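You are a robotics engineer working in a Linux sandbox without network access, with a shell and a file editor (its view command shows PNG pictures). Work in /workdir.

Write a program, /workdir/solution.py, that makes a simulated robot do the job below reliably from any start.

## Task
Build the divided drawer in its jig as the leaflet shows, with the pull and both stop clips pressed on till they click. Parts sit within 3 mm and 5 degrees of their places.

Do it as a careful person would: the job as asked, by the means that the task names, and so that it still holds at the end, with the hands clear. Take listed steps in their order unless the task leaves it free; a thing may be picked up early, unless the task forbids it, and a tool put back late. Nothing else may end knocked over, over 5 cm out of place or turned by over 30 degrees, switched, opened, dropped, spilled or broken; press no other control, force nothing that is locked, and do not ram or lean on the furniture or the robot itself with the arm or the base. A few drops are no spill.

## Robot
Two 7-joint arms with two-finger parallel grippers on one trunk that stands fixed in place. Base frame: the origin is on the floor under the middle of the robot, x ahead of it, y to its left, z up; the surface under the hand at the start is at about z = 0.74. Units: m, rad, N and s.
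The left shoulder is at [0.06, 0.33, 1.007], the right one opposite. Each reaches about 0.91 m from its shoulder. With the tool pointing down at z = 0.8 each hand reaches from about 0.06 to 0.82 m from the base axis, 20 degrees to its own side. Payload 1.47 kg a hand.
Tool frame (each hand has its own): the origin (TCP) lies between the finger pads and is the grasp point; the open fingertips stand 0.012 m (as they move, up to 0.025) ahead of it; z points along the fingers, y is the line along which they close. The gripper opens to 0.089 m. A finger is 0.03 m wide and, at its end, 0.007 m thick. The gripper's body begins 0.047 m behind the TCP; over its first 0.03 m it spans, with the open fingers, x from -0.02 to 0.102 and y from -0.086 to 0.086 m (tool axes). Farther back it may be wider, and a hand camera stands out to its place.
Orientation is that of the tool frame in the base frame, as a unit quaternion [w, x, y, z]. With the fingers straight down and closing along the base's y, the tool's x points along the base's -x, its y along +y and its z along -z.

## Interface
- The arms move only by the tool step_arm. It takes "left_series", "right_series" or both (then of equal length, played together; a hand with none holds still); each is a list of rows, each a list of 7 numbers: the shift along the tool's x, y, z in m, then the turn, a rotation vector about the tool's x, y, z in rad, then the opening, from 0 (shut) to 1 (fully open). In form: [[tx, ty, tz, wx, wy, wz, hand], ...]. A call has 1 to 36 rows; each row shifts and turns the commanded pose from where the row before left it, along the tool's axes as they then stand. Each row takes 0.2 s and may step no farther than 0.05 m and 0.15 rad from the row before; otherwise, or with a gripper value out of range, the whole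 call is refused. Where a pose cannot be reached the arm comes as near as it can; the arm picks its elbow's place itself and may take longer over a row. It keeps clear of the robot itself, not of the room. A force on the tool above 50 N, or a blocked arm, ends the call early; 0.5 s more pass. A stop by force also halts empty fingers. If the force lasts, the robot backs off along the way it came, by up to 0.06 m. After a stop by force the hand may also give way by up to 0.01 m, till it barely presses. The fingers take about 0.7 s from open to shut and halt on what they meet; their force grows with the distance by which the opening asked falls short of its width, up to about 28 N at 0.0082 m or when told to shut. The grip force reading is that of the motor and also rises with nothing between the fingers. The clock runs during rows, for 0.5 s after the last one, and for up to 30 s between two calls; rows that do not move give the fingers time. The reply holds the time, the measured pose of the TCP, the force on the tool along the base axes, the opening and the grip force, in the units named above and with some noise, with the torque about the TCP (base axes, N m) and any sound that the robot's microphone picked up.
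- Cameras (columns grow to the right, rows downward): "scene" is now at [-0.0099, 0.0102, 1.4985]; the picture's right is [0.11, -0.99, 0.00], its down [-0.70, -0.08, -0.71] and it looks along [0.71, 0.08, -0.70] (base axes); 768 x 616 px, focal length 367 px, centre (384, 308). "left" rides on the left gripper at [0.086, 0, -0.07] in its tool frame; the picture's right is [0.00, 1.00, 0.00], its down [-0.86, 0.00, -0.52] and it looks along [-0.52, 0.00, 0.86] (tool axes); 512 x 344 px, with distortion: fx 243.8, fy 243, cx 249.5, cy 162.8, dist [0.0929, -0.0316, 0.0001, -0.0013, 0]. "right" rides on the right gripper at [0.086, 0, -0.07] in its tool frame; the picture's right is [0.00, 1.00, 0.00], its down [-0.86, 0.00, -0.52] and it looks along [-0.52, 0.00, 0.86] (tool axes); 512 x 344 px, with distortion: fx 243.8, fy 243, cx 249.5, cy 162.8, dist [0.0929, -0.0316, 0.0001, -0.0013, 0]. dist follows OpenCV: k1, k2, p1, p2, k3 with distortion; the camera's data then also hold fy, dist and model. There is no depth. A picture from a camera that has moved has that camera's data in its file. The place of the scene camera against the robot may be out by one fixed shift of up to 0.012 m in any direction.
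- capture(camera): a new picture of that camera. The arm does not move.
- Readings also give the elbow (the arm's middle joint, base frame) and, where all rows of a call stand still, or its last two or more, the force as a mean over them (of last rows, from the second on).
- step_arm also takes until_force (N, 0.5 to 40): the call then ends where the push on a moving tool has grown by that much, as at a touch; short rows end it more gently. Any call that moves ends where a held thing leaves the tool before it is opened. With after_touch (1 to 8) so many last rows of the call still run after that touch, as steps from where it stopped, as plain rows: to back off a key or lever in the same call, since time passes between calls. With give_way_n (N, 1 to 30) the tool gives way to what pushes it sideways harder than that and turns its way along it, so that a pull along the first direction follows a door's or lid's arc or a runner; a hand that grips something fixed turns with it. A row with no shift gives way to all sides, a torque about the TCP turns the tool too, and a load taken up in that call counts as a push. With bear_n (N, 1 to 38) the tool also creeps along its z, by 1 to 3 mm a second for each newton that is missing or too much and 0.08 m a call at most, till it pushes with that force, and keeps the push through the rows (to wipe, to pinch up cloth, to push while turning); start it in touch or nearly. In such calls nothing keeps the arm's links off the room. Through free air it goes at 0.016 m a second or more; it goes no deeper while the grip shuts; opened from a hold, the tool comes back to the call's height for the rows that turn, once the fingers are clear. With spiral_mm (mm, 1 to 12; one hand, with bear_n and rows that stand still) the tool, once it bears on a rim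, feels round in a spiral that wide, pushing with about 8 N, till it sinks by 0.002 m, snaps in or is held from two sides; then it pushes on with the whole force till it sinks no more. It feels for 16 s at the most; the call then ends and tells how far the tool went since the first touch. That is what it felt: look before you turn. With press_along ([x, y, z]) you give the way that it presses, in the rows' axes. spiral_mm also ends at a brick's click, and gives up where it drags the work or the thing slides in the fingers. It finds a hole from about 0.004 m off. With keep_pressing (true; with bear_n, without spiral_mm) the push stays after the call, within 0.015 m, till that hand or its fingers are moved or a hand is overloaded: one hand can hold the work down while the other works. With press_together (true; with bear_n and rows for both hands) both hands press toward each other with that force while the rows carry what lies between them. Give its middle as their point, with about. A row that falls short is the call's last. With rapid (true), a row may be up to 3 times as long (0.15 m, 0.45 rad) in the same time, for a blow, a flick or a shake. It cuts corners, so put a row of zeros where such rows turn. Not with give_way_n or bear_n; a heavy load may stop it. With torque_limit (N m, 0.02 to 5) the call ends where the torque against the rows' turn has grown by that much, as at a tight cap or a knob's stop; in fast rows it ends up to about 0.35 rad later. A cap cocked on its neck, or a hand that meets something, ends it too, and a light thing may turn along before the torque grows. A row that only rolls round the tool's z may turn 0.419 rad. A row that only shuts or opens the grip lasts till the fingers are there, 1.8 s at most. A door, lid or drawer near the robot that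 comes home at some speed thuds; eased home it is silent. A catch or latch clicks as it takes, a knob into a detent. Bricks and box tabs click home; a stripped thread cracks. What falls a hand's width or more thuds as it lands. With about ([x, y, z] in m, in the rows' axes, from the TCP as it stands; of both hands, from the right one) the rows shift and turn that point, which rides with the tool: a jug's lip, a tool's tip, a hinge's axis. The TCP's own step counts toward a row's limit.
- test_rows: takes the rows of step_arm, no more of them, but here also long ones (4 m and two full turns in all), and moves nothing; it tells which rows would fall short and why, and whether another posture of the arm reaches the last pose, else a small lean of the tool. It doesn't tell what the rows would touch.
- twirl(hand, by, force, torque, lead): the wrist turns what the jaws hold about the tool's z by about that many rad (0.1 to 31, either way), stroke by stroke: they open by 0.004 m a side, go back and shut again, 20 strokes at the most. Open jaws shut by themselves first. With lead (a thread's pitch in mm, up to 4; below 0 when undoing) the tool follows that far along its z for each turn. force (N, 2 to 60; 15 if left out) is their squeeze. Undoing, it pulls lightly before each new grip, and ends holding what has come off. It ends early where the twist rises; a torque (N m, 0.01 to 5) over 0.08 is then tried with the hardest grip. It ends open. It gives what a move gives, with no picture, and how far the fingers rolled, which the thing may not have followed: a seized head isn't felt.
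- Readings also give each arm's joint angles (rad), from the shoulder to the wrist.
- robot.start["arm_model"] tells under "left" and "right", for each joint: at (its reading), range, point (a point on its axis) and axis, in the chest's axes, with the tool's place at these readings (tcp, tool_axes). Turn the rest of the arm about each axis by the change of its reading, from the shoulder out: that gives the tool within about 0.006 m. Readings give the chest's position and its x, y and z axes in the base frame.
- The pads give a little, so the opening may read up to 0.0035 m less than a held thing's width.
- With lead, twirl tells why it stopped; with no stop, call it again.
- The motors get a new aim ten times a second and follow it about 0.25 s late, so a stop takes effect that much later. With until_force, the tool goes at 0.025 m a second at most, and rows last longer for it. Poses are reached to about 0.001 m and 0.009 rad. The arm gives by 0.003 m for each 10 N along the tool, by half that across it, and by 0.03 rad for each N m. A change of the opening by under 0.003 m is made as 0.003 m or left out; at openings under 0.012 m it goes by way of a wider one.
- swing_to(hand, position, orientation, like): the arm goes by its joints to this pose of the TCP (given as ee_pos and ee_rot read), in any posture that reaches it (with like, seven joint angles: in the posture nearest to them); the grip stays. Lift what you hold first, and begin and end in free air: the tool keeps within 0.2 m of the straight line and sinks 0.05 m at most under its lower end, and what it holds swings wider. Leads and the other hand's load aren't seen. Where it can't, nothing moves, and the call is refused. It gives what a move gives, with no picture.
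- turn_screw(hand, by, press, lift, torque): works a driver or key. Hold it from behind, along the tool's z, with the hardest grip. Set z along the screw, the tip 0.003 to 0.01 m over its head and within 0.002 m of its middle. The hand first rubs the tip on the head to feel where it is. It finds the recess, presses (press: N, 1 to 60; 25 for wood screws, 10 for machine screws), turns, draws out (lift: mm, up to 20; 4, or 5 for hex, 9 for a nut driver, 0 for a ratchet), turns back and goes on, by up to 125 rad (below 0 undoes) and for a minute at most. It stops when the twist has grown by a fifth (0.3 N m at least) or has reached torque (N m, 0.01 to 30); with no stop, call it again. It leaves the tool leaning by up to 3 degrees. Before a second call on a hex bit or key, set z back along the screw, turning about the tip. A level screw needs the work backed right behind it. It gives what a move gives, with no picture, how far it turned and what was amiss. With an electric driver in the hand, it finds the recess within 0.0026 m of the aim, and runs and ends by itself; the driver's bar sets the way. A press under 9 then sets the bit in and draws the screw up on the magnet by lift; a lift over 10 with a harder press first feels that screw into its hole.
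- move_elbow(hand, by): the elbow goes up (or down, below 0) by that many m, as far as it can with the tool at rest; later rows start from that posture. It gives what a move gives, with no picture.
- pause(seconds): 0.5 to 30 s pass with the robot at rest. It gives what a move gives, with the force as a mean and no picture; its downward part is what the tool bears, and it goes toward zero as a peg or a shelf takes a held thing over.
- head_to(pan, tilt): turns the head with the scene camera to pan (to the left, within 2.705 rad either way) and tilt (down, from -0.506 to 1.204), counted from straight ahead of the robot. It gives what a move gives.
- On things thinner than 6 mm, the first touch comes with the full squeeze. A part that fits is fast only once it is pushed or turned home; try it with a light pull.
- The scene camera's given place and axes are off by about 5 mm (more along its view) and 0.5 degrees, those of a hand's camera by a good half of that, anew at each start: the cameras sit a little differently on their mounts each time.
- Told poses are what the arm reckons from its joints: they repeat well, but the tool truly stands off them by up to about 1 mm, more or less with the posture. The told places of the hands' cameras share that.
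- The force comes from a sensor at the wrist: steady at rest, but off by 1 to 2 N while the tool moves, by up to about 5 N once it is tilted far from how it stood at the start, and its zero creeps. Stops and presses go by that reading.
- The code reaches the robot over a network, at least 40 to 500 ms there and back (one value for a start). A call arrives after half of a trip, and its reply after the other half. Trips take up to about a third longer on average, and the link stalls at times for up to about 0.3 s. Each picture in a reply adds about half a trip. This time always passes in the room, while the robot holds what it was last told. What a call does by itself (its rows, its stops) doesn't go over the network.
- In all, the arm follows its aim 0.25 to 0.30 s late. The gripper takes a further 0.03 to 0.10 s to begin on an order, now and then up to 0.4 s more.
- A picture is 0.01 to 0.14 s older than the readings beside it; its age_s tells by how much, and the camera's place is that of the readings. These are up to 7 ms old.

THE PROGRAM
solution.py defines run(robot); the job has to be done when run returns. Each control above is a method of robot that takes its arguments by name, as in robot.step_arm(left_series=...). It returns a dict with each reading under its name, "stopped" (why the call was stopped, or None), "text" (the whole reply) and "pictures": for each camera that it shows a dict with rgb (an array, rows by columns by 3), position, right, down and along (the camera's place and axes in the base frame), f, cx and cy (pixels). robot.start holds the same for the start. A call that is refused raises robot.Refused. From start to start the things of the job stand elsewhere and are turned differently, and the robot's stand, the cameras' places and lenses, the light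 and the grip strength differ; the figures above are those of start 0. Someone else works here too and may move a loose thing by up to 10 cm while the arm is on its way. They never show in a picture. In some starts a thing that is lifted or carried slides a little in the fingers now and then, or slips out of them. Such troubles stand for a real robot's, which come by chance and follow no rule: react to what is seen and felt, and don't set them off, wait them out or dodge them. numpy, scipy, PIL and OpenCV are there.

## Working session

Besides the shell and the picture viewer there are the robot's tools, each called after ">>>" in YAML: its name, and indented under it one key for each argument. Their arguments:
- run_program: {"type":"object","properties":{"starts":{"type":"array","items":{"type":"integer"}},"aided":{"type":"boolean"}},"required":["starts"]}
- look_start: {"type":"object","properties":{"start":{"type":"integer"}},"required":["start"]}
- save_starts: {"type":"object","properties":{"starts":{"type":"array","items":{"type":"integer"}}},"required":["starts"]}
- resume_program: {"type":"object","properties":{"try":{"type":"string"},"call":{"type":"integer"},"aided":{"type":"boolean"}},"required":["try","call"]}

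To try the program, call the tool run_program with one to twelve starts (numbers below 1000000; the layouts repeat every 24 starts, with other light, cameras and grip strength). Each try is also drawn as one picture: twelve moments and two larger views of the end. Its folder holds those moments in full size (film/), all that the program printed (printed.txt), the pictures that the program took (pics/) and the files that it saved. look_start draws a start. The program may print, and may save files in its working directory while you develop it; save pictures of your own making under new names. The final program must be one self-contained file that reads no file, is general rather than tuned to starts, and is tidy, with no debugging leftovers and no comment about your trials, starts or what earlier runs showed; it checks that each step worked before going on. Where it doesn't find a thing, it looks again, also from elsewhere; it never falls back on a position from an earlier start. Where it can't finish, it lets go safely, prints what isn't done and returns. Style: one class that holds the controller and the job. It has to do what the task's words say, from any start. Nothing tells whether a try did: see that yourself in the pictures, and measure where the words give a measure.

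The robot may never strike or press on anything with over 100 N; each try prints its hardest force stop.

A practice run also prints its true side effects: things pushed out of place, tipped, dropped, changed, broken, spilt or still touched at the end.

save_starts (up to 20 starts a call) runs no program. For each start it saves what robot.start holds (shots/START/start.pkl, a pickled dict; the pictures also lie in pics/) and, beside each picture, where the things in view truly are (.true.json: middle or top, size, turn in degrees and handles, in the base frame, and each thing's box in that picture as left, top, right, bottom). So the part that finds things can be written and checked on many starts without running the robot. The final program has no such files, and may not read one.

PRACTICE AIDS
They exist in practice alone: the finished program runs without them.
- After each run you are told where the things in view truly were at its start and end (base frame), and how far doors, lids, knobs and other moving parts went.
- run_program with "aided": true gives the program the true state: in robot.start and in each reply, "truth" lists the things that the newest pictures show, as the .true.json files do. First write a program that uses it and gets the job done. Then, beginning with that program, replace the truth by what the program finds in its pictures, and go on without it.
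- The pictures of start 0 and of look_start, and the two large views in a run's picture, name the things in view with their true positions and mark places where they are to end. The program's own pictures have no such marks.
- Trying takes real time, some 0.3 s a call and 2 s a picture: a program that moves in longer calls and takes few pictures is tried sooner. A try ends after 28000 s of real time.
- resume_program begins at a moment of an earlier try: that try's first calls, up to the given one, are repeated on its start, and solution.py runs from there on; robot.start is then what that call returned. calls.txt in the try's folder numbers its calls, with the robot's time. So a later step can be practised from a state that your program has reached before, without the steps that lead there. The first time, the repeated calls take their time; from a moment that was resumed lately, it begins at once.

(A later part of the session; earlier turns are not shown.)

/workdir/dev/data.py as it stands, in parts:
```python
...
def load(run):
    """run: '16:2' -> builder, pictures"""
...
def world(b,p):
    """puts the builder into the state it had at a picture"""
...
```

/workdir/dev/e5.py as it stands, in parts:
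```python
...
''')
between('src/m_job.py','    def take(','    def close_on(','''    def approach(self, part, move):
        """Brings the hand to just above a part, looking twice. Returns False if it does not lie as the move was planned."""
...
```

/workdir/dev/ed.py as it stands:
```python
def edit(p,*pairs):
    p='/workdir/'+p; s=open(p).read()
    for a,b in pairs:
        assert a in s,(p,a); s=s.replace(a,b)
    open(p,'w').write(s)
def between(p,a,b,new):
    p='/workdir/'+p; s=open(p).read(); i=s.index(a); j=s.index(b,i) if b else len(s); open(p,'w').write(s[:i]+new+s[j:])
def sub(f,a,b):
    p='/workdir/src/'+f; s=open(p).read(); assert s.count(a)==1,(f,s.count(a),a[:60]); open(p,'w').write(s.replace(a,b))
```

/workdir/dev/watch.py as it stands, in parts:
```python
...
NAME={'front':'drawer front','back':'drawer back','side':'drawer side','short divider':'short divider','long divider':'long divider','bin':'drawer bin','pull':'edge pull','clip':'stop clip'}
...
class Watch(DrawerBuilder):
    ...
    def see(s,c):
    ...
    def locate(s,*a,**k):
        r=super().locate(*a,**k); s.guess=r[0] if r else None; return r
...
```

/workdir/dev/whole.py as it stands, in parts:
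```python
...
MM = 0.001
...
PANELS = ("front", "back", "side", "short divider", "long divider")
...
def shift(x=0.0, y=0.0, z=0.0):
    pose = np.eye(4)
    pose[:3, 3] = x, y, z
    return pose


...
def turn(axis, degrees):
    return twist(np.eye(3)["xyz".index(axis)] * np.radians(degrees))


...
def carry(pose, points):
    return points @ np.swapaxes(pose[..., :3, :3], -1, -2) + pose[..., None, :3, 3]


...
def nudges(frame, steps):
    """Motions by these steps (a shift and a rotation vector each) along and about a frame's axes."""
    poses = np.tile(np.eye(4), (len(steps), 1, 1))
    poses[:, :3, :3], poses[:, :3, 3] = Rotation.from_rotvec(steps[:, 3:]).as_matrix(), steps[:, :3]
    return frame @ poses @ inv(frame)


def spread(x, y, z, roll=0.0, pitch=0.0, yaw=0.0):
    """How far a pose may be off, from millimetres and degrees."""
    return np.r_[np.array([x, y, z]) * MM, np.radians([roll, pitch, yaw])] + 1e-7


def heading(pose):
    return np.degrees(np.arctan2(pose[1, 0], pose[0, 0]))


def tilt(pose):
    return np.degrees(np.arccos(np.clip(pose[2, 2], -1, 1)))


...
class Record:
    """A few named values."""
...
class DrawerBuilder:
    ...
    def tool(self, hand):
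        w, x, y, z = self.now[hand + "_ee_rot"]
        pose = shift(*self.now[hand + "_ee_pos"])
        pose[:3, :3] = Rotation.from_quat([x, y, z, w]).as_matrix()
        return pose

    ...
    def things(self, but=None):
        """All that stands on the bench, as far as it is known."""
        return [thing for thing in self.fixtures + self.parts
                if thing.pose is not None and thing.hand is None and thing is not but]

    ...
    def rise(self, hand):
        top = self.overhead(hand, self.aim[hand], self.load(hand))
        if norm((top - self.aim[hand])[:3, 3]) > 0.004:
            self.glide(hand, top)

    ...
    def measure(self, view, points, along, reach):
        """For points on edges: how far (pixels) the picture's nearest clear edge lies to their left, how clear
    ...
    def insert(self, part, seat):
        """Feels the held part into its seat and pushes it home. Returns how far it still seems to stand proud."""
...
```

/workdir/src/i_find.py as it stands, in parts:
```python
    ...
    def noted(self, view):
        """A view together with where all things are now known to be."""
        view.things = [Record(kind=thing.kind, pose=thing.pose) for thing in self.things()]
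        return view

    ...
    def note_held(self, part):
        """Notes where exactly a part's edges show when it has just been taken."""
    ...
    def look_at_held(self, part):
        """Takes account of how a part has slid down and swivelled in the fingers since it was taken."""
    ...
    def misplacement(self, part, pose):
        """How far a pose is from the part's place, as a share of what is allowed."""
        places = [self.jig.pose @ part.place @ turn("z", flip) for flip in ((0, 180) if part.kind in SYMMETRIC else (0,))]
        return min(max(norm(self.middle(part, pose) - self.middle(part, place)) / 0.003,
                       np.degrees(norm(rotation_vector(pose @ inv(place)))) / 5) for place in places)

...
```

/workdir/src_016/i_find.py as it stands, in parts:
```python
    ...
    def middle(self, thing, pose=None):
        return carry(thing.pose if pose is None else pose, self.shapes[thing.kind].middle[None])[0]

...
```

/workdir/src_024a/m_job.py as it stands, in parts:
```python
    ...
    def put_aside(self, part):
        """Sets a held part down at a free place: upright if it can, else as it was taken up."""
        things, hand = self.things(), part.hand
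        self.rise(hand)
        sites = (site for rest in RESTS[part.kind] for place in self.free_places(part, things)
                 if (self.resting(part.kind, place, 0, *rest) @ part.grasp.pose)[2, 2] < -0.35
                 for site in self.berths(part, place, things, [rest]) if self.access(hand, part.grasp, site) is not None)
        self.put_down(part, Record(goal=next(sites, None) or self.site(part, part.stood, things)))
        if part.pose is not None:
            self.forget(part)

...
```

```bash
cd /workdir; python3 - <<'EOF'
import sys; sys.path.insert(0,'dev')
from ed import *
between('src/i_find.py','    def look_at_held(self, part):','    def misplacement(self','''    def look_at_held(self, part):
        """Takes account of how a part has slid down and swivelled in the fingers, if its edges no longer show as noted."""
        view = self.see(part.hand)
        pose = view.tool @ part.edges.grip
        misses, clarity, _ = self.measure(view, carry(pose, part.edges.points), part.edges.along @ pose[:3, :3].T, 2)
        self.dbg = np.mean(clarity * np.exp(-misses ** 2))
        if np.mean(clarity * np.exp(-misses ** 2)) < 10.6:
            frame = shift(*view.tool[:3, 3]) @ turn("z", heading(view.tool @ turn("z", 90)) - 90)
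            steps = [(0, 0, -down * MM, 0, np.radians(swivel), 0) for down in range(0, 30, 4) for swivel in range(-48, 49, 6)]
            seeds = nudges(frame, np.array(steps)) @ pose
            pose = self.locate(part, seeds, [view], spread(3, 0.5, 3, 0.5, 3, 0.5), (), frame, (6, 3, 2, 1.5))[0].pose
        part.grip = inv(view.tool) @ pose

''')
EOF
python3 dev/build.py; cd dev; cat > held4.py <<'EOF'
"""dev only: compares ways to look at held parts"""
from data import *
from watch import NAME
import time
for run in sys.argv[1:]:
    b,P=load(run); out=[]
    for i,p in enumerate(P):
        tag=p['tag'].split(' <')[0]
        if not tag.startswith(('note_held','look_at_held')): continue
        world(b,p); b.mounts=dict(p['mounts']); part=next(q for q in b.parts if q.name==tag.split(':')[1]); b.see=lambda h:view(b,p)
        if tag.startswith('note'): b.note_held(part); continue
        if not part.edges: continue
        t0=time.time(); b.look_at_held(part); t0=time.time()-t0; r=[]
        for g in(part.edges.grip,part.grip):
            T=view(b,p).tool@g; c=b.middle(part,T)
            t=min((t for t in p['truth'] if t['name']==NAME[part.kind]),key=lambda t:norm(t['centre']-c)); e=(t['centre']-c)*1e3
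            r.append('%4.1f %4.1f %4.1f t%2.0f'%(*e,abs(tilt(T)-t['tilt'])))
        print(run,i,'%-7s'%part.kind[:6],'%.2f'%b.dbg,' | '.join(r),'%.1fs'%t0,flush=True)
EOF
(python3 held4.py 23:204 23:201 23:206 > /tmp/h0.txt 2>&1 & python3 held4.py 23:209 23:207 23:208 > /tmp/h1.txt 2>&1; wait); cat /tmp/h0.txt /tmp/h1.txt | sort -k4 -n
```

```text
23:201 77 long d  0.73 -0.5 -0.9  0.2 t 0 | -1.3 -2.6  4.1 t 2 1.0s
23:201 83 long d  0.77  0.1 -2.9 -3.3 t 0 | -1.4 -4.6 16.9 t 9 1.0s
23:204 119 long d  0.62  0.6  3.8 -0.1 t 0 |  2.5  3.3  7.7 t 1 0.9s
23:204 128 long d  0.44  0.4  2.7 -4.0 t 0 |  1.8  2.0  1.1 t 3 0.9s
23:206 103 long d  0.80 -0.3 -1.6  0.5 t 0 | -0.9 -1.9  6.1 t 0 0.8s
23:206 112 long d  0.70 -0.4 -0.4  0.1 t 0 | -0.9 -1.7  5.3 t 1 0.8s
23:207 76 long d  0.69  0.7 -1.6  0.3 t 0 | -0.1 -4.4 17.1 t 9 0.9s
23:207 82 long d  0.71  0.1 -1.0  0.4 t 0 | -0.6  0.4  9.2 t 4 0.9s
23:208 101 long d  0.75 -0.3  2.4  0.5 t 0 |  0.1  2.3  6.0 t 0 0.9s
23:208 79 long d  0.70 -1.2  4.5  0.8 t 0 | -1.0  5.0 15.9 t 7 0.9s
23:209 107 long d  0.67 -2.0 -1.6  0.2 t 0 | -3.0 -0.9 17.1 t 7 0.9s
23:209 116 long d  0.65 -1.6  0.1  0.8 t 0 | -2.7 -2.1  9.4 t 2 0.9s
23:204 56 side    0.05  3.9  0.3  2.2 t25 |  1.2  0.9  1.7 t 0 1.4s
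23:204 57 side    0.05  3.3  0.1  1.8 t25 | -1.7  0.6 -1.9 t 1 1.4s
23:204 55 side    0.06  3.2  0.3  1.5 t24 |  0.6  0.9  1.1 t 0 1.4s
23:204 58 side    0.06  3.6 -0.1  1.7 t25 |  0.9  0.5  1.1 t 0 1.5s
23:204 60 side    0.06  4.3  0.5  2.1 t26 |  1.4  1.2  1.4 t 0 1.4s
23:204 59 side    0.07  3.6  0.5  2.2 t25 |  1.0  1.2  1.5 t 0 1.6s
23:206 40 back    0.16  0.1 -1.5 -11.8 t 1 | -0.7 -1.3  0.9 t 1 1.9s
23:204 37 back    0.21  1.7  4.8 -24.0 t 2 |  3.4  0.8 -0.5 t 1 1.9s
23:204 45 front   0.22  0.7  3.0 -12.9 t 1 |  2.1  2.0 -0.3 t 1 1.9s
23:204 38 back    0.23  1.1  6.1 -24.9 t 3 |  2.6  1.1 -0.9 t 0 1.9s
23:204 151 bin     0.24  1.5  0.4 -4.5 t 1 |  1.2  0.9  1.5 t 1 1.7s
23:204 46 front   0.24 -0.2  3.5 -13.5 t 0 |  1.3  2.5 -1.0 t 0 1.9s
23:204 48 front   0.24 -0.1  3.4 -13.7 t 0 |  1.3  2.2 -1.1 t 1 1.8s
23:204 47 front   0.27  0.2  4.1 -13.1 t 1 |  1.7  2.8 -0.7 t 0 1.8s
23:206 41 back    0.27  0.1 -2.7 -11.7 t 2 | -0.7 -1.7  0.7 t 1 2.0s
23:204 39 back    0.31 -0.1  5.0 -22.7 t 0 |  1.6  0.9 -0.5 t 0 1.8s
23:208 55 side    0.31 -0.9  0.1 -11.0 t 4 | -1.2  0.2  2.0 t 1 1.3s
23:209 50 front   0.33 -1.3  0.8  0.9 t 0 | -2.2  0.1 -0.2 t 0 1.7s
23:206 141 bin     0.35  3.2  0.4 -4.9 t 2 |  1.6  0.5  1.0 t 0 1.5s
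23:208 49 front   0.42 -0.6  2.9 -0.1 t 0 | -0.3  1.5 -0.0 t 0 1.8s
23:208 125 pull    0.43 -1.2  0.3 -3.0 t 0 | -1.1 -1.5  3.1 t 0 1.1s
23:209 45 front   0.44 -1.2  0.5  0.1 t 0 | -2.2 -0.5 -0.5 t 1 1.7s
23:201 44 front   0.45 -0.2  0.2  0.7 t 0 | -0.9 -0.3  0.6 t 0 1.8s
23:209 46 front   0.45 -1.8  1.1 -0.2 t 0 | -2.8  0.3 -0.8 t 0 1.8s
23:209 49 front   0.48 -1.6  0.9  0.9 t 1 | -2.7  0.2 -0.1 t 0 1.7s
23:209 48 front   0.52 -1.1  0.2  0.4 t 0 | -2.0 -0.6 -0.3 t 0 1.7s
23:208 48 front   0.53 -0.8  2.6  0.1 t 1 | -0.6  1.2  0.3 t 0 1.8s
23:204 139 bin     0.55  0.4  1.5 -0.3 t 0 |  1.1  3.0  0.3 t 0 1.6s
23:206 147 bin     0.59  1.1 -0.1  1.2 t 0 | -2.3 -1.0  4.8 t 1 1.6s
23:209 47 front   0.59 -1.1  0.4  1.0 t 0 | -2.3 -0.4  0.4 t 0 1.7s
23:204 145 bin     0.60  0.9  0.1  0.1 t 0 |  1.8  0.0  3.1 t 0 1.6s
23:208 47 front   0.62 -1.0  2.6  0.4 t 1 | -0.5  1.2  0.7 t 0 1.8s
23:206 190 clip    0.63  2.0 -0.2 -0.0 t 0 |  2.3 -0.3  2.2 t 3 0.8s
23:201 95 bin     0.64  1.5 -0.2  0.5 t 0 |  1.5 -0.3  1.1 t 0 1.6s
23:209 128 bin     0.64  0.7 -0.9  0.5 t 0 |  1.9 -2.1  2.9 t 1 1.5s
23:207 100 bin     0.65  3.1 -0.5  0.5 t 0 |  2.7  0.1  3.8 t 0 1.7s
23:207 91 bin     0.67  2.4 -0.6 -0.0 t 0 |  2.6 -2.2  2.5 t 1 1.7s
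23:204 110 short   0.68  0.8  1.1  0.4 t 0 | -3.2 -0.3  9.9 t 4 1.0s
23:204 83 side    0.68 -2.0  0.9  0.3 t 0 |  1.4  2.2  1.1 t 0 1.3s
23:206 118 bin     0.69 -1.1 -0.0  0.4 t 0 | -2.3 -0.9  4.2 t 1 1.5s
23:208 40 back    0.69 -1.3  1.5 -2.1 t 0 | -0.9  0.7 -0.4 t 1 1.9s
23:209 143 bin     0.69  1.6 -0.6  0.6 t 0 |  1.4 -1.1  1.4 t 1 1.7s
23:209 149 pull    0.69  0.1 -1.3  0.2 t 0 | -0.3 -1.6  0.8 t 1 1.1s
23:209 62 front   0.69 -0.9 -1.4 -0.0 t 0 |  0.2 -1.6 -0.2 t 0 1.8s
23:209 122 bin     0.70  1.2 -0.4  0.3 t 0 |  1.4 -0.7  0.8 t 0 1.5s
23:206 76 side    0.71 -0.9  0.2  0.1 t 0 | -1.0  0.4  0.9 t 1 1.4s
23:207 106 bin     0.71  0.8 -0.2  0.5 t 0 |  2.5 -0.4  0.7 t 3 1.7s
23:206 189 clip    0.72  1.9  0.1  0.3 t 0 |  3.8 -0.1  7.3 t18 0.8s
23:208 39 back    0.72 -1.3  1.8 -2.2 t 0 | -0.9  1.0 -0.4 t 0 1.9s
23:201 37 back    0.73  0.3 -1.0 -0.6 t 0 | -0.6 -1.4 -1.0 t 0 1.8s
23:201 59 side    0.73 -0.9 -0.4  0.3 t 0 | 20.4  0.2  0.0 t41 1.4s
23:207 52 side    0.73  2.6 -0.8  0.8 t 0 |  0.7 -1.9  3.2 t 1 1.2s
23:208 67 short   0.73 -1.1 -0.0  0.1 t 0 | -1.8 -0.4  1.2 t 1 1.0s
23:209 71 side    0.73 -1.0 -0.8  0.6 t 0 |  0.6 -1.2  0.8 t 1 1.4s
23:206 94 short   0.74  0.9 -1.6  0.2 t 0 | -3.7 -1.0  8.2 t 2 1.0s
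23:208 113 bin     0.74 -0.9  0.6  1.0 t 0 | -0.7  0.8  1.2 t 0 1.5s
23:208 119 bin     0.74 -0.8  0.8  0.5 t 0 |  1.0  1.1  1.7 t 2 1.5s
23:208 38 back    0.74 -1.2  1.8 -2.3 t 0 | -0.7  1.0 -0.6 t 0 1.9s
23:208 37 back    0.75 -0.7  1.9 -2.2 t 0 | -0.1  1.2 -0.4 t 0 1.9s
23:209 188 clip    0.75 -0.2 -0.7  0.8 t 2 |  5.5 -0.4 22.1 t18 0.9s
23:204 82 side    0.76 -2.3  1.0 -0.1 t 0 |  0.8  2.2  0.6 t 1 1.3s
23:208 107 bin     0.76 -1.6  0.1 -0.2 t 0 | -1.1  0.5  0.7 t 1 1.5s
23:208 315 clip    0.76 -1.3  0.9  0.7 t 0 |  1.2  1.1  6.4 t 1 0.8s
23:209 89 short   0.76 -0.2 -0.5  1.0 t 0 |  3.4 -0.9  4.0 t 1 1.0s
23:209 98 short   0.76 -1.9 -1.6 -0.1 t 0 |  0.8 -2.7  8.8 t 3 1.0s
23:201 110 pull    0.77 -0.1 -1.0  0.5 t 0 | -0.2 -2.9  2.6 t 1 1.2s
23:204 169 clip    0.77 -0.5  1.3 -0.3 t 0 |  5.3  2.1 21.2 t23 0.9s
23:207 40 back    0.77  0.1 -2.0  0.2 t 0 | -0.0 -4.3 -6.6 t 1 1.7s
23:204 101 short   0.78  0.9 -0.1  0.4 t 0 |  3.2  0.5  2.6 t 2 1.0s
23:204 54 side    0.78  1.1  0.3  0.4 t 0 |  0.7  0.8  1.6 t 1 1.3s
23:206 67 side    0.78  0.1  0.5  0.4 t 0 |  0.1  0.6  1.0 t 0 1.5s
23:209 173 clip    0.78  0.8 -0.6 -0.2 t 0 |  2.0 -1.5  3.2 t 0 0.8s
23:204 157 pull    0.79 -0.4 -0.6  0.0 t 0 | -0.0 -0.9  2.9 t 3 1.2s
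23:204 92 side    0.79 -0.7  0.4 -0.2 t 0 |  1.5 -0.2 -1.1 t 2 1.3s
23:207 133 clip    0.79  1.6 -0.6  0.5 t 0 |  2.8 -1.5  4.1 t 0 0.9s
23:201 71 short   0.81 -0.3 -1.6 -0.2 t 0 |  2.6 -2.5  3.0 t 3 1.1s
23:201 89 bin     0.81  1.3 -0.2  0.6 t 0 | -0.5 -0.3  0.9 t 7 1.5s
23:206 85 short   0.81  0.9 -1.8  0.6 t 0 |  0.9 -2.5  2.5 t 1 1.0s
23:207 121 pull    0.81  0.3 -1.3 -0.4 t 0 |  0.3 -2.1  0.2 t 1 1.2s
23:201 104 bin     0.82  1.9 -0.6  0.8 t 0 |  1.9 -0.9  1.8 t 0 1.6s
23:209 186 clip    0.82  0.1 -0.9  0.4 t 1 |  1.4 -0.5 15.4 t26 0.8s
23:209 187 clip    0.82  0.7 -1.4 -0.0 t 1 |  6.2 -1.8 15.6 t13 0.9s
23:209 80 side    0.83 -1.5 -1.2  0.1 t 0 |  0.8 -1.5  0.2 t 1 1.4s
23:201 65 short   0.84  1.3 -0.1  0.4 t 0 |  1.9 -0.1  1.3 t 0 1.0s
23:207 70 short   0.84  1.6 -1.3  0.1 t 0 |  2.8 -2.2  1.1 t 2 1.0s
23:206 153 pull    0.85 -0.4 -1.9  0.4 t 0 | -0.2 -6.6 11.3 t13 1.1s
23:209 38 back    0.85 -2.2 -1.3 -0.0 t 0 | -3.1 -1.9 -1.0 t 0 1.8s
23:201 53 side    0.86  1.2 -0.0  0.8 t 0 |  0.4 -0.2  2.2 t 1 1.4s
23:208 73 short   0.86 -2.7  0.7  0.5 t 0 |  1.4  1.0  3.4 t 2 1.0s
23:209 37 back    0.86 -1.7 -1.9 -0.0 t 0 | -2.7 -2.3 -1.0 t 0 1.7s
23:201 43 front   0.87  0.3 -0.6  0.2 t 0 | -0.7 -1.2  0.4 t 0 1.8s
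23:204 76 back    0.87 -0.6  2.2  0.2 t 0 | -0.9  1.5  0.5 t 0 1.7s
23:209 185 clip    0.87  0.8 -0.8  0.6 t 0 |  5.9 -0.9 15.7 t14 0.9s
23:207 46 front   0.89 -0.2 -1.9 -0.1 t 0 | -1.2 -1.8 -0.7 t 0 1.9s
23:207 64 short   0.89  1.7  0.1  0.5 t 0 |  2.5 -0.2  4.6 t 1 1.1s
23:208 61 side    0.89  0.5 -0.2  0.9 t 0 | -0.3 -0.5  1.5 t 1 1.3s
23:209 44 front   0.89 -1.7  0.6  0.3 t 1 | -2.9 -0.3 -0.1 t 0 1.8s
23:206 171 clip    0.90  0.1 -1.4 -0.4 t 0 |  4.2 -1.6  7.2 t17 0.8s
23:206 58 front   0.93  0.1 -1.0  0.8 t 1 | -0.5 -0.9  0.2 t 0 1.8s
23:207 58 side    0.93  0.4 -0.2 -0.1 t 0 |  0.6 -0.4  0.3 t 0 1.4s
23:208 143 clip    0.93 -2.3 -0.0  0.0 t 0 |  4.4 -0.5 22.5 t23 0.8s
23:207 145 clip    0.94  1.1 -0.6  0.3 t 0 |  1.9 -0.9  4.9 t 1 0.9s
23:208 46 front   0.94 -0.5  2.7  0.7 t 1 |  0.1  1.3  1.0 t 1 1.9s
23:208 151 clip    0.97 -2.0  0.6  1.9 t 0 |  3.4  0.5 22.5 t24 0.8s
```

```bash
cd /workdir; python3 - <<'EOF'
import sys; sys.path.insert(0,'dev')
from ed import *
between('src/i_find.py','    def look_at_held(self, part):','    def misplacement(self','''    def look_at_held(self, part):
        """Takes account of how a part has slid down and swivelled in the fingers since it was taken."""
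        view = self.see(part.hand)
        frame = shift(*view.tool[:3, 3]) @ turn("z", heading(view.tool @ turn("z", 90)) - 90)

        def slides(downs, swivels):
            steps = np.array([(0, 0, -down * MM, 0, np.radians(swivel), 0) for down in downs for swivel in swivels])
            return nudges(frame, steps) @ view.tool @ part.edges.grip, 0.06 * steps.any(1) + 0.3 * np.abs(steps[:, 4])

        def match(pose):
            misses, clarity, _ = self.measure(view, carry(pose, part.edges.points), part.edges.along @ pose[:3, :3].T, 2)
            return np.mean(clarity * np.exp(-misses ** 2))

        poses, costs = slides(np.arange(0, 28, 0.5), np.arange(-8, 8.1, 0.5))
        best = poses[np.argmax([match(pose) for pose in poses] - costs)]
        if match(best) < 0.52 and part.kind in PANELS:
            seeds = [best, *slides(range(0, 30, 4), range(-48, 49, 6))[0]]
            best = self.locate(part, seeds, [view], spread(3, 0.5, 3, 0.5, 3, 0.5), (), frame, (6, 3, 2, 1.5))[0].pose
        part.grip = inv(view.tool) @ best

''')
sub('m_job.py','''        things, hand = self.things(), part.hand
        self.rise(hand)
''','''        things, hand = self.things(), part.hand
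        part.grasp = Record(**{**vars(part.grasp), "pose": inv(part.grip)})
        self.rise(hand)
''')
EOF
python3 dev/build.py; python3 dev/lg.py runs/023_start209/log.txt | cut -c1-900 | sed -n 1,8p; grep -n "front" runs/023_start209/log.txt | head -5; cat dev/watch.py
```

```text
SURVEY jig [661.3 -118.3 740] 0.1 t311 
#110 back L45o32s8 | LOOK s1.10 err [-0.8 -2.7 -0. ] . . ok 
#176 front L0 . | HELD slide [0 -0 1.5] [0 2.5 0] err [0.1 2.5 2.1] tilt 1 . . | HELD slide [0 0 -0] [-0 1 -0] err [-0.4 2.8 1.9] tilt 2 | HELD slide [-0 0 0] [0 -1 0] err [-0.9 3. 2.3] tilt 3 . | SB front did not go in F:put_aside | id p52 [491 -70 774] y90 t0 ok 
#375 front L0 . ok rm 
#422 left side R0 . ok | REMEASURE right side score 0.84 moved [-0.8 -0.6 0] truth-est [0.1 -0.7 -0.5] yaw 0.0 tilt 0 
#460 right side R0 | LOOK s0.86 err [ 0.4 -0.2 -0.5] | LOOK s0.88 err [ 1.4 -0.2 -0.5] . ok rm 
#497 right short divider R0 . ok rm 
121:  S front at [651. 296. 778.] yaw 0.2 tilt 0.0 | truth-est [-1.4 -1.  -0. ] yaw 0.0 tilt 0
208:MOVE front L0
211:179 pic 41 left approach:front < make_move:front < advance:front rss494 17:19:40
212:LOOK front 1 score 2.06 moved [ 0.7  1.5 -0. ] at [652. 297. 778.] yaw 0.1 tilt 0.0 | truth-est [-2.1 -2.5 -0. ] yaw 0.0 tilt 0
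215:182 pic 42 left approach:front < make_move:front < advance:front rss494 17:19:43
import sys; sys.path.insert(0,'/workdir/dev')
from harness import *
import plan_test as PT
NAME={'front':'drawer front','back':'drawer back','side':'drawer side','short divider':'short divider','long divider':'long divider','bin':'drawer bin','pull':'edge pull','clip':'stop clip'}
def r1(x): return np.round(x,1)
class Watch(DrawerBuilder):
    """only logs; the truth never reaches the logic"""
    def see(s,c):
        f=sys._getframe(1); names=[]
        while f and len(names)<3:
            if f.f_code.co_filename.endswith('whole.py') and not f.f_code.co_name.startswith('<'): names.append(f.f_code.co_name+(':'+f.f_locals['part'].name if hasattr(f.f_locals.get('part'),'name') else ''))
            f=f.f_back
        s.robot.tag=' < '.join(names); v=super().see(c); p=s.robot.pics[-1]; v.index=len(s.robot.pics)-1
        p['world']=[(t.name,t.kind,t.pose,t.hand,getattr(t,'grip',None)) for t in s.fixtures+s.parts]; p['mounts']=dict(s.mounts); p['extra']={t.name:(t.seen,t.stood,t.done) for t in s.parts}
        for t in p['truth'] or (): s.known=[u for u in getattr(s,'known',[]) if not(u['name']==t['name'] and norm(np.subtract(u['centre'],t['centre']))<.02)]+[t]
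        return v
    def err(s,part,pose,fresh=True):
        if pose is None: return 'no pose'
        c=s.middle(part,pose); L=[t for t in (s.robot.truth if fresh else getattr(s,'known',[])) or () if t['name']==NAME[part.kind]]
        o='at %s yaw %.1f tilt %.1f'%(np.round(c*1e3),heading(pose),tilt(pose))
        if not L: return o+' (no truth)'
        t=min(L,key=lambda t:norm(t['centre']-c))
        return o+' | truth-est %s yaw %s tilt %s'%(r1((t['centre']-c)*1e3),t['yaw'],t['tilt'])
    def likeness(s,*a):
        r=super().likeness(*a); s.last=r; return r
    def survey(s):
        super().survey(); log('SURVEY jig',r1(s.jig.pose[:3,3]*1e3),r1(heading(s.jig.pose)),'t%.0f'%s.now['time'])
        for p in s.parts: log('  S',p.name,s.err(p,p.pose,False))
    def calibrate(s,h,v):
        r=super().calibrate(h,v); log('CALIB',h,round(r,2),r1(s.mounts[h][:3,3]*1e3),r1(np.degrees(rotation_vector(s.mounts[h])))); return r
    def spot_leaflet(s,*a):
        r=super().spot_leaflet(*a); log('LEAFLET',r if r is None else (r1(r[:3,3]*1e3),r1(heading(r)))); return r
    def identify(s,part,place,views):
        t0=time.process_time(); g=super().identify(part,place,views); log('IDENT',part.name,'from',np.round(place*1e3),'pics',[v.index for v in views],'score %.2f'%g.score,s.err(part,g.pose),'cpu %.0f'%(time.process_time()-t0)); return g
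    def look_at(s,part,views):
        old=part.pose
        try: super().look_at(part,views)
        finally: log('LOOK',part.name,len(views),'score %.2f'%s.last[0],'moved',r1((s.middle(part,part.pose if part.pose is not None else part.seen)-s.middle(part,old))*1e3),s.err(part,part.pose))
    def look_at_held(s,part):
        old=part.grip; super().look_at_held(part); d=part.grip@inv(old)
        log('HELD',part.name,'slide',r1(d[:3,3]*1e3),r1(np.degrees(rotation_vector(d))),s.err(part,s.tool(part.hand)@part.grip))
    def is_seated(s,part,views):
        r=super().is_seated(part,views); log('SEATED' if r else 'FAIL NOT SEATED',part.name,'score %.2f'%s.guess.score,'mis %.2f'%s.misplacement(part,s.guess.pose),s.err(part,s.jig.pose@part.place),'t%.0f'%s.now['time']); return r
    def remeasure(s,part):
        old=part.pose; super().remeasure(part); log('REMEASURE',part.name,'score %.2f'%s.guess.score,'moved',r1((part.pose-old)[:3,3]*1e3),s.err(part,part.pose))
    def locate(s,*a,**k):
        r=super().locate(*a,**k); s.guess=r[0] if r else None; return r
    def forget(s,part): log('FORGET',part.name,'by',sys._getframe(1).f_code.co_name); super().forget(part)
    def make_move(s,part,move):
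        log('MOVE',part.name,PT.describe(s,part,move)); super().make_move(part,move)
    def advance(s):
        try: super().advance()
        except (Setback,s.robot.Refused) as e: log('SETBACK',e); raise
def run(robot,cls=Watch):
    R=Spy(robot); b=cls(R)
    try:
        try: b.build(); log('BUILT t%.0f'%b.now['time']); print('built')
        except (Setback,robot.Refused) as e: log('FAIL gave up',e); print('gave up',e)
        b.stand_clear()
    except Exception: log(traceback.format_exc()); print('ERR',traceback.format_exc()[-300:])
    R.save()
```

```bash
cd /workdir; sed -n 208,300p runs/023_start209/log.txt | cut -c1-200 | head -100
```

```text
MOVE front L0
177 swing l 0 t463 [650.8 297.6 870.7] F [-0.3 -0.1 -0.4] w60.5 
178 step_ l 2 t465 [651.9 296.4 869.4] F [-0.3 -0.1 -0.3] w88.3 
179 pic 41 left approach:front < make_move:front < advance:front rss494 17:19:40
LOOK front 1 score 2.06 moved [ 0.7  1.5 -0. ] at [652. 297. 778.] yaw 0.1 tilt 0.0 | truth-est [-2.1 -2.5 -0. ] yaw 0.0 tilt 0
180 step_ l 1 t468 [651.4 295.6 869.4] F [-0.3  0.  -0.3] w31.6 
181 step_ l 3 t469 [652.2 297.8 841.4] F [-0.4 -0.1 -0.4] w31.6 
182 pic 42 left approach:front < make_move:front < advance:front rss494 17:19:43
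LOOK front 2 score 2.10 moved [-0. -0.  0.] at [652. 297. 778.] yaw 0.1 tilt 0.0 | truth-est [-2.1 -2.5 -0. ] yaw 0.0 tilt 0
183 step_ l 3 t472 [652.2 297.7 841.4] F [-0.4  0.  -0.3] w31.6 
184 step_ l 9 t475 [651.8 297.8 806.1] F [-0.2 -0.1 -0.1] w31.6 {'until_force': 6} T [ 1. -4.  0.]
185 step_ l 2 t476 [651.8 297.8 806.1] F [-0.3 -0.1 -0.2] w31.6 
186 step_ l 3 t478 [652.1 297.  806.1] F [-0.3 -1.2 -0.1] w15.9 
187 pic 43 left note_held:front < take:front < make_move:front rss494 17:19:49
188 step_ l 5 t481 [652.1 298.5 841.2] F [-0.4 -0.1 -2.5] w15.9 {'until_force': 15} T [ 1. -6.  0.]
189 step_ l 33 t489 [ 564.6 -118.2  856.5] F [-0.5 -0.1 -2.3] w15.9 
190 step_ l 2 t491 [ 563.8 -117.8  842.8] F [-0.5  0.  -2.7] w15.9 
191 pic 44 left look_at_held:front < insert:front < seat:front rss494 17:20:02
HELD front slide [ 0.  0. -0.] [ 0. -0.  0.] at [ 564. -118.  815.] yaw -89.8 tilt 0.2 | truth-est [-0.7  1.1  0.3] yaw -90.0 tilt 1
192 step_ l 4 t494 [ 564.6 -118.1  827.9] F [-0.3 -0.1 -2.4] w15.9 
193 step_ l 3 t495 [ 564.2 -117.7  825.9] F [-0.3  0.  -2.4] w15.9 
194 step_ l 3 t497 [ 564.2 -117.6  827.6] F [-0.3 -0.1 -2.4] w15.9 
195 step_ l 14 t500 [ 564.9 -118.2  822.5] F [-0.2  0.  -1.9] w15.9 {'until_force': 3} STOP:touch T [ 7. -6. -3.]
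196 step_ l 1 t501 [ 563.6 -118.4  827.6] F [-0.3 -0.1 -2.4] w15.9 
197 step_ l 3 t502 [ 563.  -118.1  827.7] F [-0.4 -0.  -2.5] w15.9 
198 step_ l 3 t504 [ 563.  -118.1  826.3] F [-0.3 -0.1 -2.5] w15.9 
199 step_ l 3 t506 [ 563.  -118.1  826.8] F [-0.3 -0.1 -2.6] w15.9 
200 step_ l 13 t509 [ 563.1 -117.6  821.8] F [ 0.2  0.1 -1.6] w15.9 {'until_force': 3} STOP:touch T [17. -5.  3.]
201 step_ l 1 t510 [ 562.5 -118.   827.1] F [-0.2  0.1 -2.6] w15.9 
202 step_ l 3 t511 [ 564.8 -118.3  827. ] F [-0.4  0.1 -2.6] w15.9 
203 step_ l 3 t513 [ 564.8 -118.4  827.3] F [-0.3 -0.1 -2.5] w15.9 
204 step_ l 14 t516 [ 564.9 -118.8  821.7] F [-0.3 -0.8 -1.9] w15.9 {'until_force': 3} STOP:touch T [ 4. -2.  1.]
205 step_ l 1 t517 [ 565.4 -117.2  826.3] F [-0.4 -0.1 -2.8] w15.9 
206 step_ l 3 t519 [ 564.1 -116.4  827. ] F [-0.5 -0.1 -2.6] w15.9 
207 step_ l 3 t521 [ 564.1 -117.5  826.8] F [-0.3  0.1 -2.5] w15.9 
208 step_ l 3 t522 [ 564.1 -117.6  827.1] F [-0.4 -0.1 -2.5] w15.9 
209 step_ l 13 t525 [ 564.8 -118.1  820.9] F [-0.6 -0.1 -2.5] w15.9 {'until_force': 3} STOP:touch T [ 2. -7. -1.]
210 step_ l 1 t526 [ 563.3 -117.3  826.5] F [-0.3 -0.1 -2.5] w15.9 
211 pic 45 left look_at_held:front < insert:front < seat:front rss494 17:20:32
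HELD front slide [ 0.  -0.   1.5] [0.  2.5 0. ] at [ 563. -119.  797.] yaw -90.0 tilt 2.1 | truth-est [0.1 2.5 2.1] yaw -90.0 tilt 1
212 step_ l 3 t529 [ 563.6 -118.7  828.5] F [-0.5 -0.1 -2.3] w15.9 
213 step_ l 3 t531 [ 565.  -118.7  828.4] F [-0.4 -0.1 -2.3] w15.9 
214 step_ l 3 t532 [ 564.  -118.5  828.8] F [-0.4 -0.1 -2.4] w15.9 
215 step_ l 3 t534 [ 563.7 -119.4  828.2] F [-0.4 -0.1 -2.5] w15.9 
216 step_ l 13 t538 [ 563.8 -119.4  816.6] F [-0.5  0.1 -1.7] w15.9 {'until_force': 3} T [-5. -5. -1.]
217 step_ l 5 t539 [ 564.  -119.4  816.6] F [-0.6 -0.4 -2. ] w15.9 {'until_force': 8} STOP:touch T [-5. -9.  0.]
218 step_ l 2 t541 [ 564.  -120.   828.3] F [-0.5  0.1 -2.4] w15.9 
219 step_ l 3 t542 [ 563.2 -116.8  828.3] F [-0.4 -0.1 -2.5] w15.9 
220 step_ l 13 t546 [ 563.5 -116.8  816.8] F [-0.6  0.6  0.1] w15.9 {'until_force': 3} T [-32.   0.  -6.]
221 step_ l 5 t548 [ 563.5 -116.6  816.4] F [-0.4  0.   0.4] w15.9 {'until_force': 8} STOP:touch T [12. -3.  1.]
222 step_ l 2 t549 [ 563.  -117.2  828.7] F [-0.2  0.1 -2.5] w15.9 
223 step_ l 3 t551 [ 564.9 -117.1  828.7] F [-0.5 -0.1 -2.5] w15.9 
224 step_ l 14 t555 [ 564.3 -116.3  816.9] F [-1.3  0.3 -2.1] w15.9 {'until_force': 3} STOP:touch T [ 2.  0. -5.]
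225 step_ l 5 t557 [ 564.3 -116.8  816.8] F [-1.   0.3 -1.7] w15.9 {'until_force': 8} STOP:touch T [-3.  0. -4.]
226 step_ l 2 t558 [ 565.4 -116.4  828. ] F [-0.3 -0.2 -2.5] w15.9 
227 step_ l 3 t560 [ 564.4 -118.5  827.9] F [-0.4 -0.1 -2.5] w15.9 
228 step_ l 3 t561 [ 563.  -119.7  829.3] F [-0.3  0.  -2.5] w15.9 
229 step_ l 3 t563 [ 563.3 -118.4  828.7] F [-0.4 -0.  -2.5] w15.9 
230 step_ l 3 t564 [ 563.1 -119.4  828. ] F [-0.4 -0.1 -2.5] w15.9 
231 step_ l 13 t568 [ 563.3 -120.   816.1] F [-0.9  0.1  0.7] w15.9 {'until_force': 3} T [16. -5.  5.]
232 step_ l 4 t570 [ 563.3 -120.   816.1] F [-0.8  0.3  0.1] w15.9 {'until_force': 8} STOP:touch T [-19.  -7.  -1.]
233 step_ l 2 t571 [ 562.3 -118.8  828.6] F [ 0.6  0.2 -2.5] w15.9 
234 pic 46 left look_at_held:front < insert:front < seat:front rss494 17:21:18
HELD front slide [0. 0. 0.] [-0.  0. -0.] at [ 562. -119.  799.] yaw -89.7 tilt 0.2 | truth-est [-1.2  3.   1. ] yaw -90.0 tilt 3
235 step_ l 3 t574 [ 564.6 -118.   828.7] F [-0.5 -0.1 -2.5] w15.9 
236 step_ l 3 t576 [ 566.  -118.9  828.6] F [-0.4  0.  -2.5] w15.9 
237 step_ l 3 t577 [ 564.9 -118.7  829.1] F [-0.6  0.  -2.4] w15.9 
238 step_ l 14 t581 [ 564.3 -118.7  816.5] F [-1.1 -0.3 -2.2] w15.9 {'until_force': 3} STOP:touch T [ 0. -2. -9.]
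239 step_ l 4 t583 [ 564.4 -119.   816.5] F [-1.6  0.3 -2. ] w15.9 {'until_force': 8} STOP:touch T [-2. -3. -6.]
240 step_ l 2 t584 [ 565.8 -119.9  828.3] F [-0.5 -0.1 -2. ] w15.9 
241 step_ l 3 t586 [ 563.  -117.6  828.4] F [-0.5 -0.1 -2.4] w15.9 
242 step_ l 3 t588 [ 562.8 -118.2  828.6] F [-0.1 -0.1 -2.2] w15.9 
243 step_ l 3 t589 [ 562.5 -118.2  829. ] F [ 0.7  0.  -1.4] w15.9 
244 step_ l 3 t591 [ 562.  -119.   828.4] F [ 0.8  0.2 -1.4] w15.9 
245 step_ l 13 t594 [ 562.1 -118.2  822. ] F [ 1.5  0.  -2.4] w15.9 {'until_force': 3} STOP:touch T [ -2. -23.  18.]
246 step_ l 1 t595 [ 561.5 -119.9  829.7] F [ 0.3 -0.4 -1.3] w15.9 
247 step_ l 3 t597 [ 565.5 -118.3  829.7] F [-0.5 -0.1 -2.3] w15.9 
248 step_ l 3 t598 [ 566.9 -118.6  828.1] F [-0.5 -0.1 -2.4] w15.9 
249 step_ l 3 t600 [ 566.  -118.3  828.9] F [-0.5 -0.  -2.3] w15.9 
250 step_ l 14 t604 [ 565.6 -117.8  819.3] F [-1.2  0.3 -2.1] w15.9 {'until_force': 3} STOP:touch T [ 0. -2. -9.]
251 step_ l 5 t605 [ 565.4 -118.5  816.7] F [-1.   0.2 -2. ] w15.9 {'until_force': 8} STOP:touch T [ 0. -3. -2.]
252 step_ l 2 t607 [ 567.  -117.1  826.2] F [-0.5  0.  -2.6] w15.9 
253 step_ l 3 t608 [ 565.  -116.2  828.1] F [-0.4 -0.  -2.4] w15.9 
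254 step_ l 3 t610 [ 563.6 -115.1  828.2] F [-0.4 -0.1 -2.2] w15.9 
255 step_ l 3 t612 [ 564.6 -116.3  828.5] F [-0.4 -0.1 -2.3] w15.9 
256 step_ l 3 t613 [ 564.5 -116.2  827.7] F [-0.4 -0.1 -2.4] w15.9 
257 step_ l 13 t617 [ 564.4 -116.7  816.7] F [-1.2  0.2 -1.2] w15.9 {'until_force': 3} T [19. -1. -5.]
258 step_ l 5 t619 [ 564.4 -116.9  816.4] F [-0.7  0.  -1.7] w15.9 {'until_force': 8} STOP:touch T [17. -2. -3.]
259 step_ l 2 t620 [ 564.2 -117.4  828. ] F [-0.6 -0.1 -2.4] w15.9 
260 pic 47 left look_at_held:front < insert:front < seat:front rss494 17:22:10
HELD front slide [-0. -0.  0.] [-0.  0.  0.] at [ 564. -118.  798.] yaw -89.9 tilt 0.2 | truth-est [-0.3  2.5  2.6] yaw -90.0 tilt 3
261 step_ l 3 t623 [ 564.3 -120.9  828.5] F [-0.6 -0.1 -2.2] w15.9 
262 step_ l 3 t624 [ 564.6 -120.   828.7] F [-0.4 -0.1 -2.2] w15.9 
```

```bash
cd /workdir/dev; cat > /tmp/t.py <<'EOF'
import sys; sys.path.insert(0,'/workdir/dev')
from data import *
for run in sys.argv[1:]:
    b,P=load(run); print(run)
    for i,p in enumerate(P):
        tag=p['tag'].split(' <')[0]
        if tag.startswith(('look_at_held:front','look_at_held:back','seat:front','seat:back')):
            world(b,p); J=b.jig.pose[:3,3]
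            print(' ',i,tag,*['%s %s y%s t%s;'%(t['name'][-6:],((np.array(t['centre'])-J)*1e3).round(1),t['yaw'],t['tilt']) for t in p['truth'] if t['name'] in('drawer bottom','drawer front','drawer back') and abs(t['centre'][1]-J[1])<.05 or 'jig' in t['name']])
print({t['name'] for p in P for t in p['truth'] or ()})
EOF
python3 /tmp/t.py 23:209 23:208 23:204 23:201
```

```text
23:209
  37 look_at_held:back r back [91.7 -0.7 76. ] y-90.0 t8; bottom [-1.3 -1.7  7. ] y-90.0 t0;
  38 look_at_held:back r back [91.7  0.3 60. ] y-90.0 t8; bottom [-1.3 -1.7  7. ] y-90.0 t0;
  39 seat:back r back [95.7 -1.7 41. ] y-90.0 t0; bottom [-1.3 -1.7  7. ] y-90.0 t0;
  44 look_at_held:front  front [-98.3   1.3  75. ] y-90.0 t1; r back [95.7 -1.7 41. ] y-90.0 t0; bottom [-1.3 -1.7  7. ] y-90.0 t0;
  45 look_at_held:front  front [-98.3   2.3  59. ] y-90.0 t1; r back [95.7 -1.7 41. ] y-90.0 t0; bottom [-1.3 -1.7  7. ] y-90.0 t0;
  46 look_at_held:front  front [-100.3    2.3   60. ] y-90.0 t3; r back [95.7 -1.7 41. ] y-90.0 t0; bottom [-1.3 -1.7  7. ] y-90.0 t0;
  47 look_at_held:front  front [-97.3   3.3  61. ] y-90.0 t3; r back [95.7 -1.7 41. ] y-90.0 t0; bottom [-1.3 -1.7  7. ] y-90.0 t0;
  48 look_at_held:front  front [-100.3    0.3   61. ] y-90.0 t2; r back [95.7 -1.7 41. ] y-90.0 t0; bottom [-1.3 -1.7  7. ] y-90.0 t0;
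  49 look_at_held:front  front [-99.3   3.3  61. ] y-90.0 t3; r back [95.7 -1.7 41. ] y-90.0 t0; bottom [-1.3 -1.7  7. ] y-90.0 t0;
  50 look_at_held:front  front [-100.3    1.3   61. ] y-90.0 t2; r back [95.7 -1.7 41. ] y-90.0 t0; bottom [-1.3 -1.7  7. ] y-90.0 t0;
  62 look_at_held:front  front [-97.3  -0.7  74. ] y-90.0 t0; r back [95.7 -1.7 41. ] y-90.0 t0; bottom [-1.3 -1.7  7. ] y-90.0 t0;
  63 seat:front  front [-98.3  -1.7  41. ] y-90.0 t0; r back [95.7 -1.7 41. ] y-90.0 t0; bottom [-1.3 -1.7  7. ] y-90.0 t0;
23:208
  37 look_at_held:back r back [97.4  2.3 72. ] y-90.0 t0; bottom [-1.6  0.3  7. ] y-90.0 t0;
  38 look_at_held:back r back [97.4 -0.7 59. ] y-90.0 t0; bottom [-1.6  0.3  7. ] y-90.0 t0;
  39 look_at_held:back r back [98.4  3.3 58. ] y-90.0 t0; bottom [-1.6  0.3  7. ] y-90.0 t0;
  40 look_at_held:back r back [97.4 -1.7 60. ] y-90.0 t0; bottom [-1.6  0.3  7. ] y-90.0 t0;
  41 seat:back r back [95.4  0.3 41. ] y-90.0 t0; bottom [-1.6  0.3  7. ] y-90.0 t0;
  46 look_at_held:front  front [-96.6   2.3  76. ] y-90.0 t1; r back [95.4  0.3 41. ] y-90.0 t0; bottom [-1.6  0.3  7. ] y-90.0 t0;
  47 look_at_held:front  front [-95.6   2.3  60. ] y-90.0 t0; r back [95.4  0.3 41. ] y-90.0 t0; bottom [-1.6  0.3  7. ] y-90.0 t0;
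  48 look_at_held:front  front [-97.6   1.3  59. ] y-90.0 t2; r back [96.4  0.3 41. ] y-90.0 t0; bottom [-1.6  0.3  7. ] y-90.0 t0;
  49 look_at_held:front  front [-96.6   4.3  60. ] y-90.0 t1; r back [96.4  0.3 41. ] y-90.0 t0; bottom [-1.6  0.3  7. ] y-90.0 t0;
  50 seat:front  front [-98.6   0.3  41. ] y-90.0 t0; r back [96.4  0.3 41. ] y-90.0 t0; bottom [-1.6  0.3  7. ] y-90.0 t0;
23:204
  37 look_at_held:back r back [97.8  3.3 54. ] y-91.0 t2; bottom [-0.2  0.3  7. ] y-90.0 t0;
  38 look_at_held:back r back [96.8  4.3 51. ] y-90.0 t4; bottom [-0.2  0.3  7. ] y-90.0 t0;
  39 look_at_held:back r back [99.8  6.3 60. ] y-91.0 t3; bottom [-0.2  0.3  7. ] y-90.0 t0;
  40 seat:back r back [95.8  5.3 49. ] y-90.0 t3; bottom [-0.2  0.3  7. ] y-90.0 t0;
  45 look_at_held:front  front [-96.2   2.3  62. ] y-90.0 t1; r back [95.8  5.3 49. ] y-90.0 t3; bottom [-0.2  0.3  7. ] y-90.0 t0;
  46 look_at_held:front  front [-97.2   3.3  57. ] y-90.0 t0; r back [95.8  5.3 49. ] y-90.0 t3; bottom [-0.2  0.3  7. ] y-90.0 t0;
  47 look_at_held:front  front [-98.2   2.3  58. ] y-90.0 t1; r back [95.8  5.3 49. ] y-90.0 t3; bottom [-0.2  0.3  7. ] y-90.0 t0;
  48 look_at_held:front  front [-97.2   6.3  58. ] y-89.0 t2; r back [96.8  5.3 49. ] y-90.0 t3; bottom [-0.2  0.3  7. ] y-90.0 t0;
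  49 seat:front  front [-97.2   0.3  41. ] y-90.0 t0; r back [96.8  5.3 49. ] y-90.0 t3; bottom [-0.2  0.3  7. ] y-90.0 t0;
  76 look_at_held:back  front [-96.2   0.3  41. ] y-90.0 t0; r back [96.8  1.3 75. ] y-90.0 t0; bottom [-0.2  0.3  7. ] y-90.0 t0;
  77 seat:back  front [-96.2   0.3  41. ] y-90.0 t0; r back [96.8  0.3 41. ] y-90.0 t0; bottom [-0.2  0.3  7. ] y-90.0 t0;
23:201
  37 look_at_held:back r back [86.6  0.7 75. ] y-90.0 t18; bottom [ 0.6 -0.3  7. ] y-90.0 t0;
  38 seat:back r back [97.6 -0.3 41. ] y-90.0 t0; bottom [ 0.6 -0.3  7. ] y-90.0 t0;
  43 look_at_held:front  front [-96.4   0.7  75. ] y-90.0 t0; r back [97.6 -0.3 41. ] y-90.0 t0; bottom [ 0.6 -0.3  7. ] y-90.0 t0;
  44 look_at_held:front  front [-97.4   0.7  59. ] y-90.0 t1; r back [97.6 -0.3 41. ] y-90.0 t0; bottom [ 0.6 -0.3  7. ] y-90.0 t0;
  45 seat:front  front [-96.4  -0.3  41. ] y-90.0 t0; r back [97.6 -0.3 41. ] y-90.0 t0; bottom [ 0.6 -0.3  7. ] y-90.0 t0;
{'long divider', 'edge pull', 'drawer leaflet', 'short divider', 'drawer bin', 'drawer bottom', 'drawer side', 'drawer back', 'drawer front', 'stop clip'}
```

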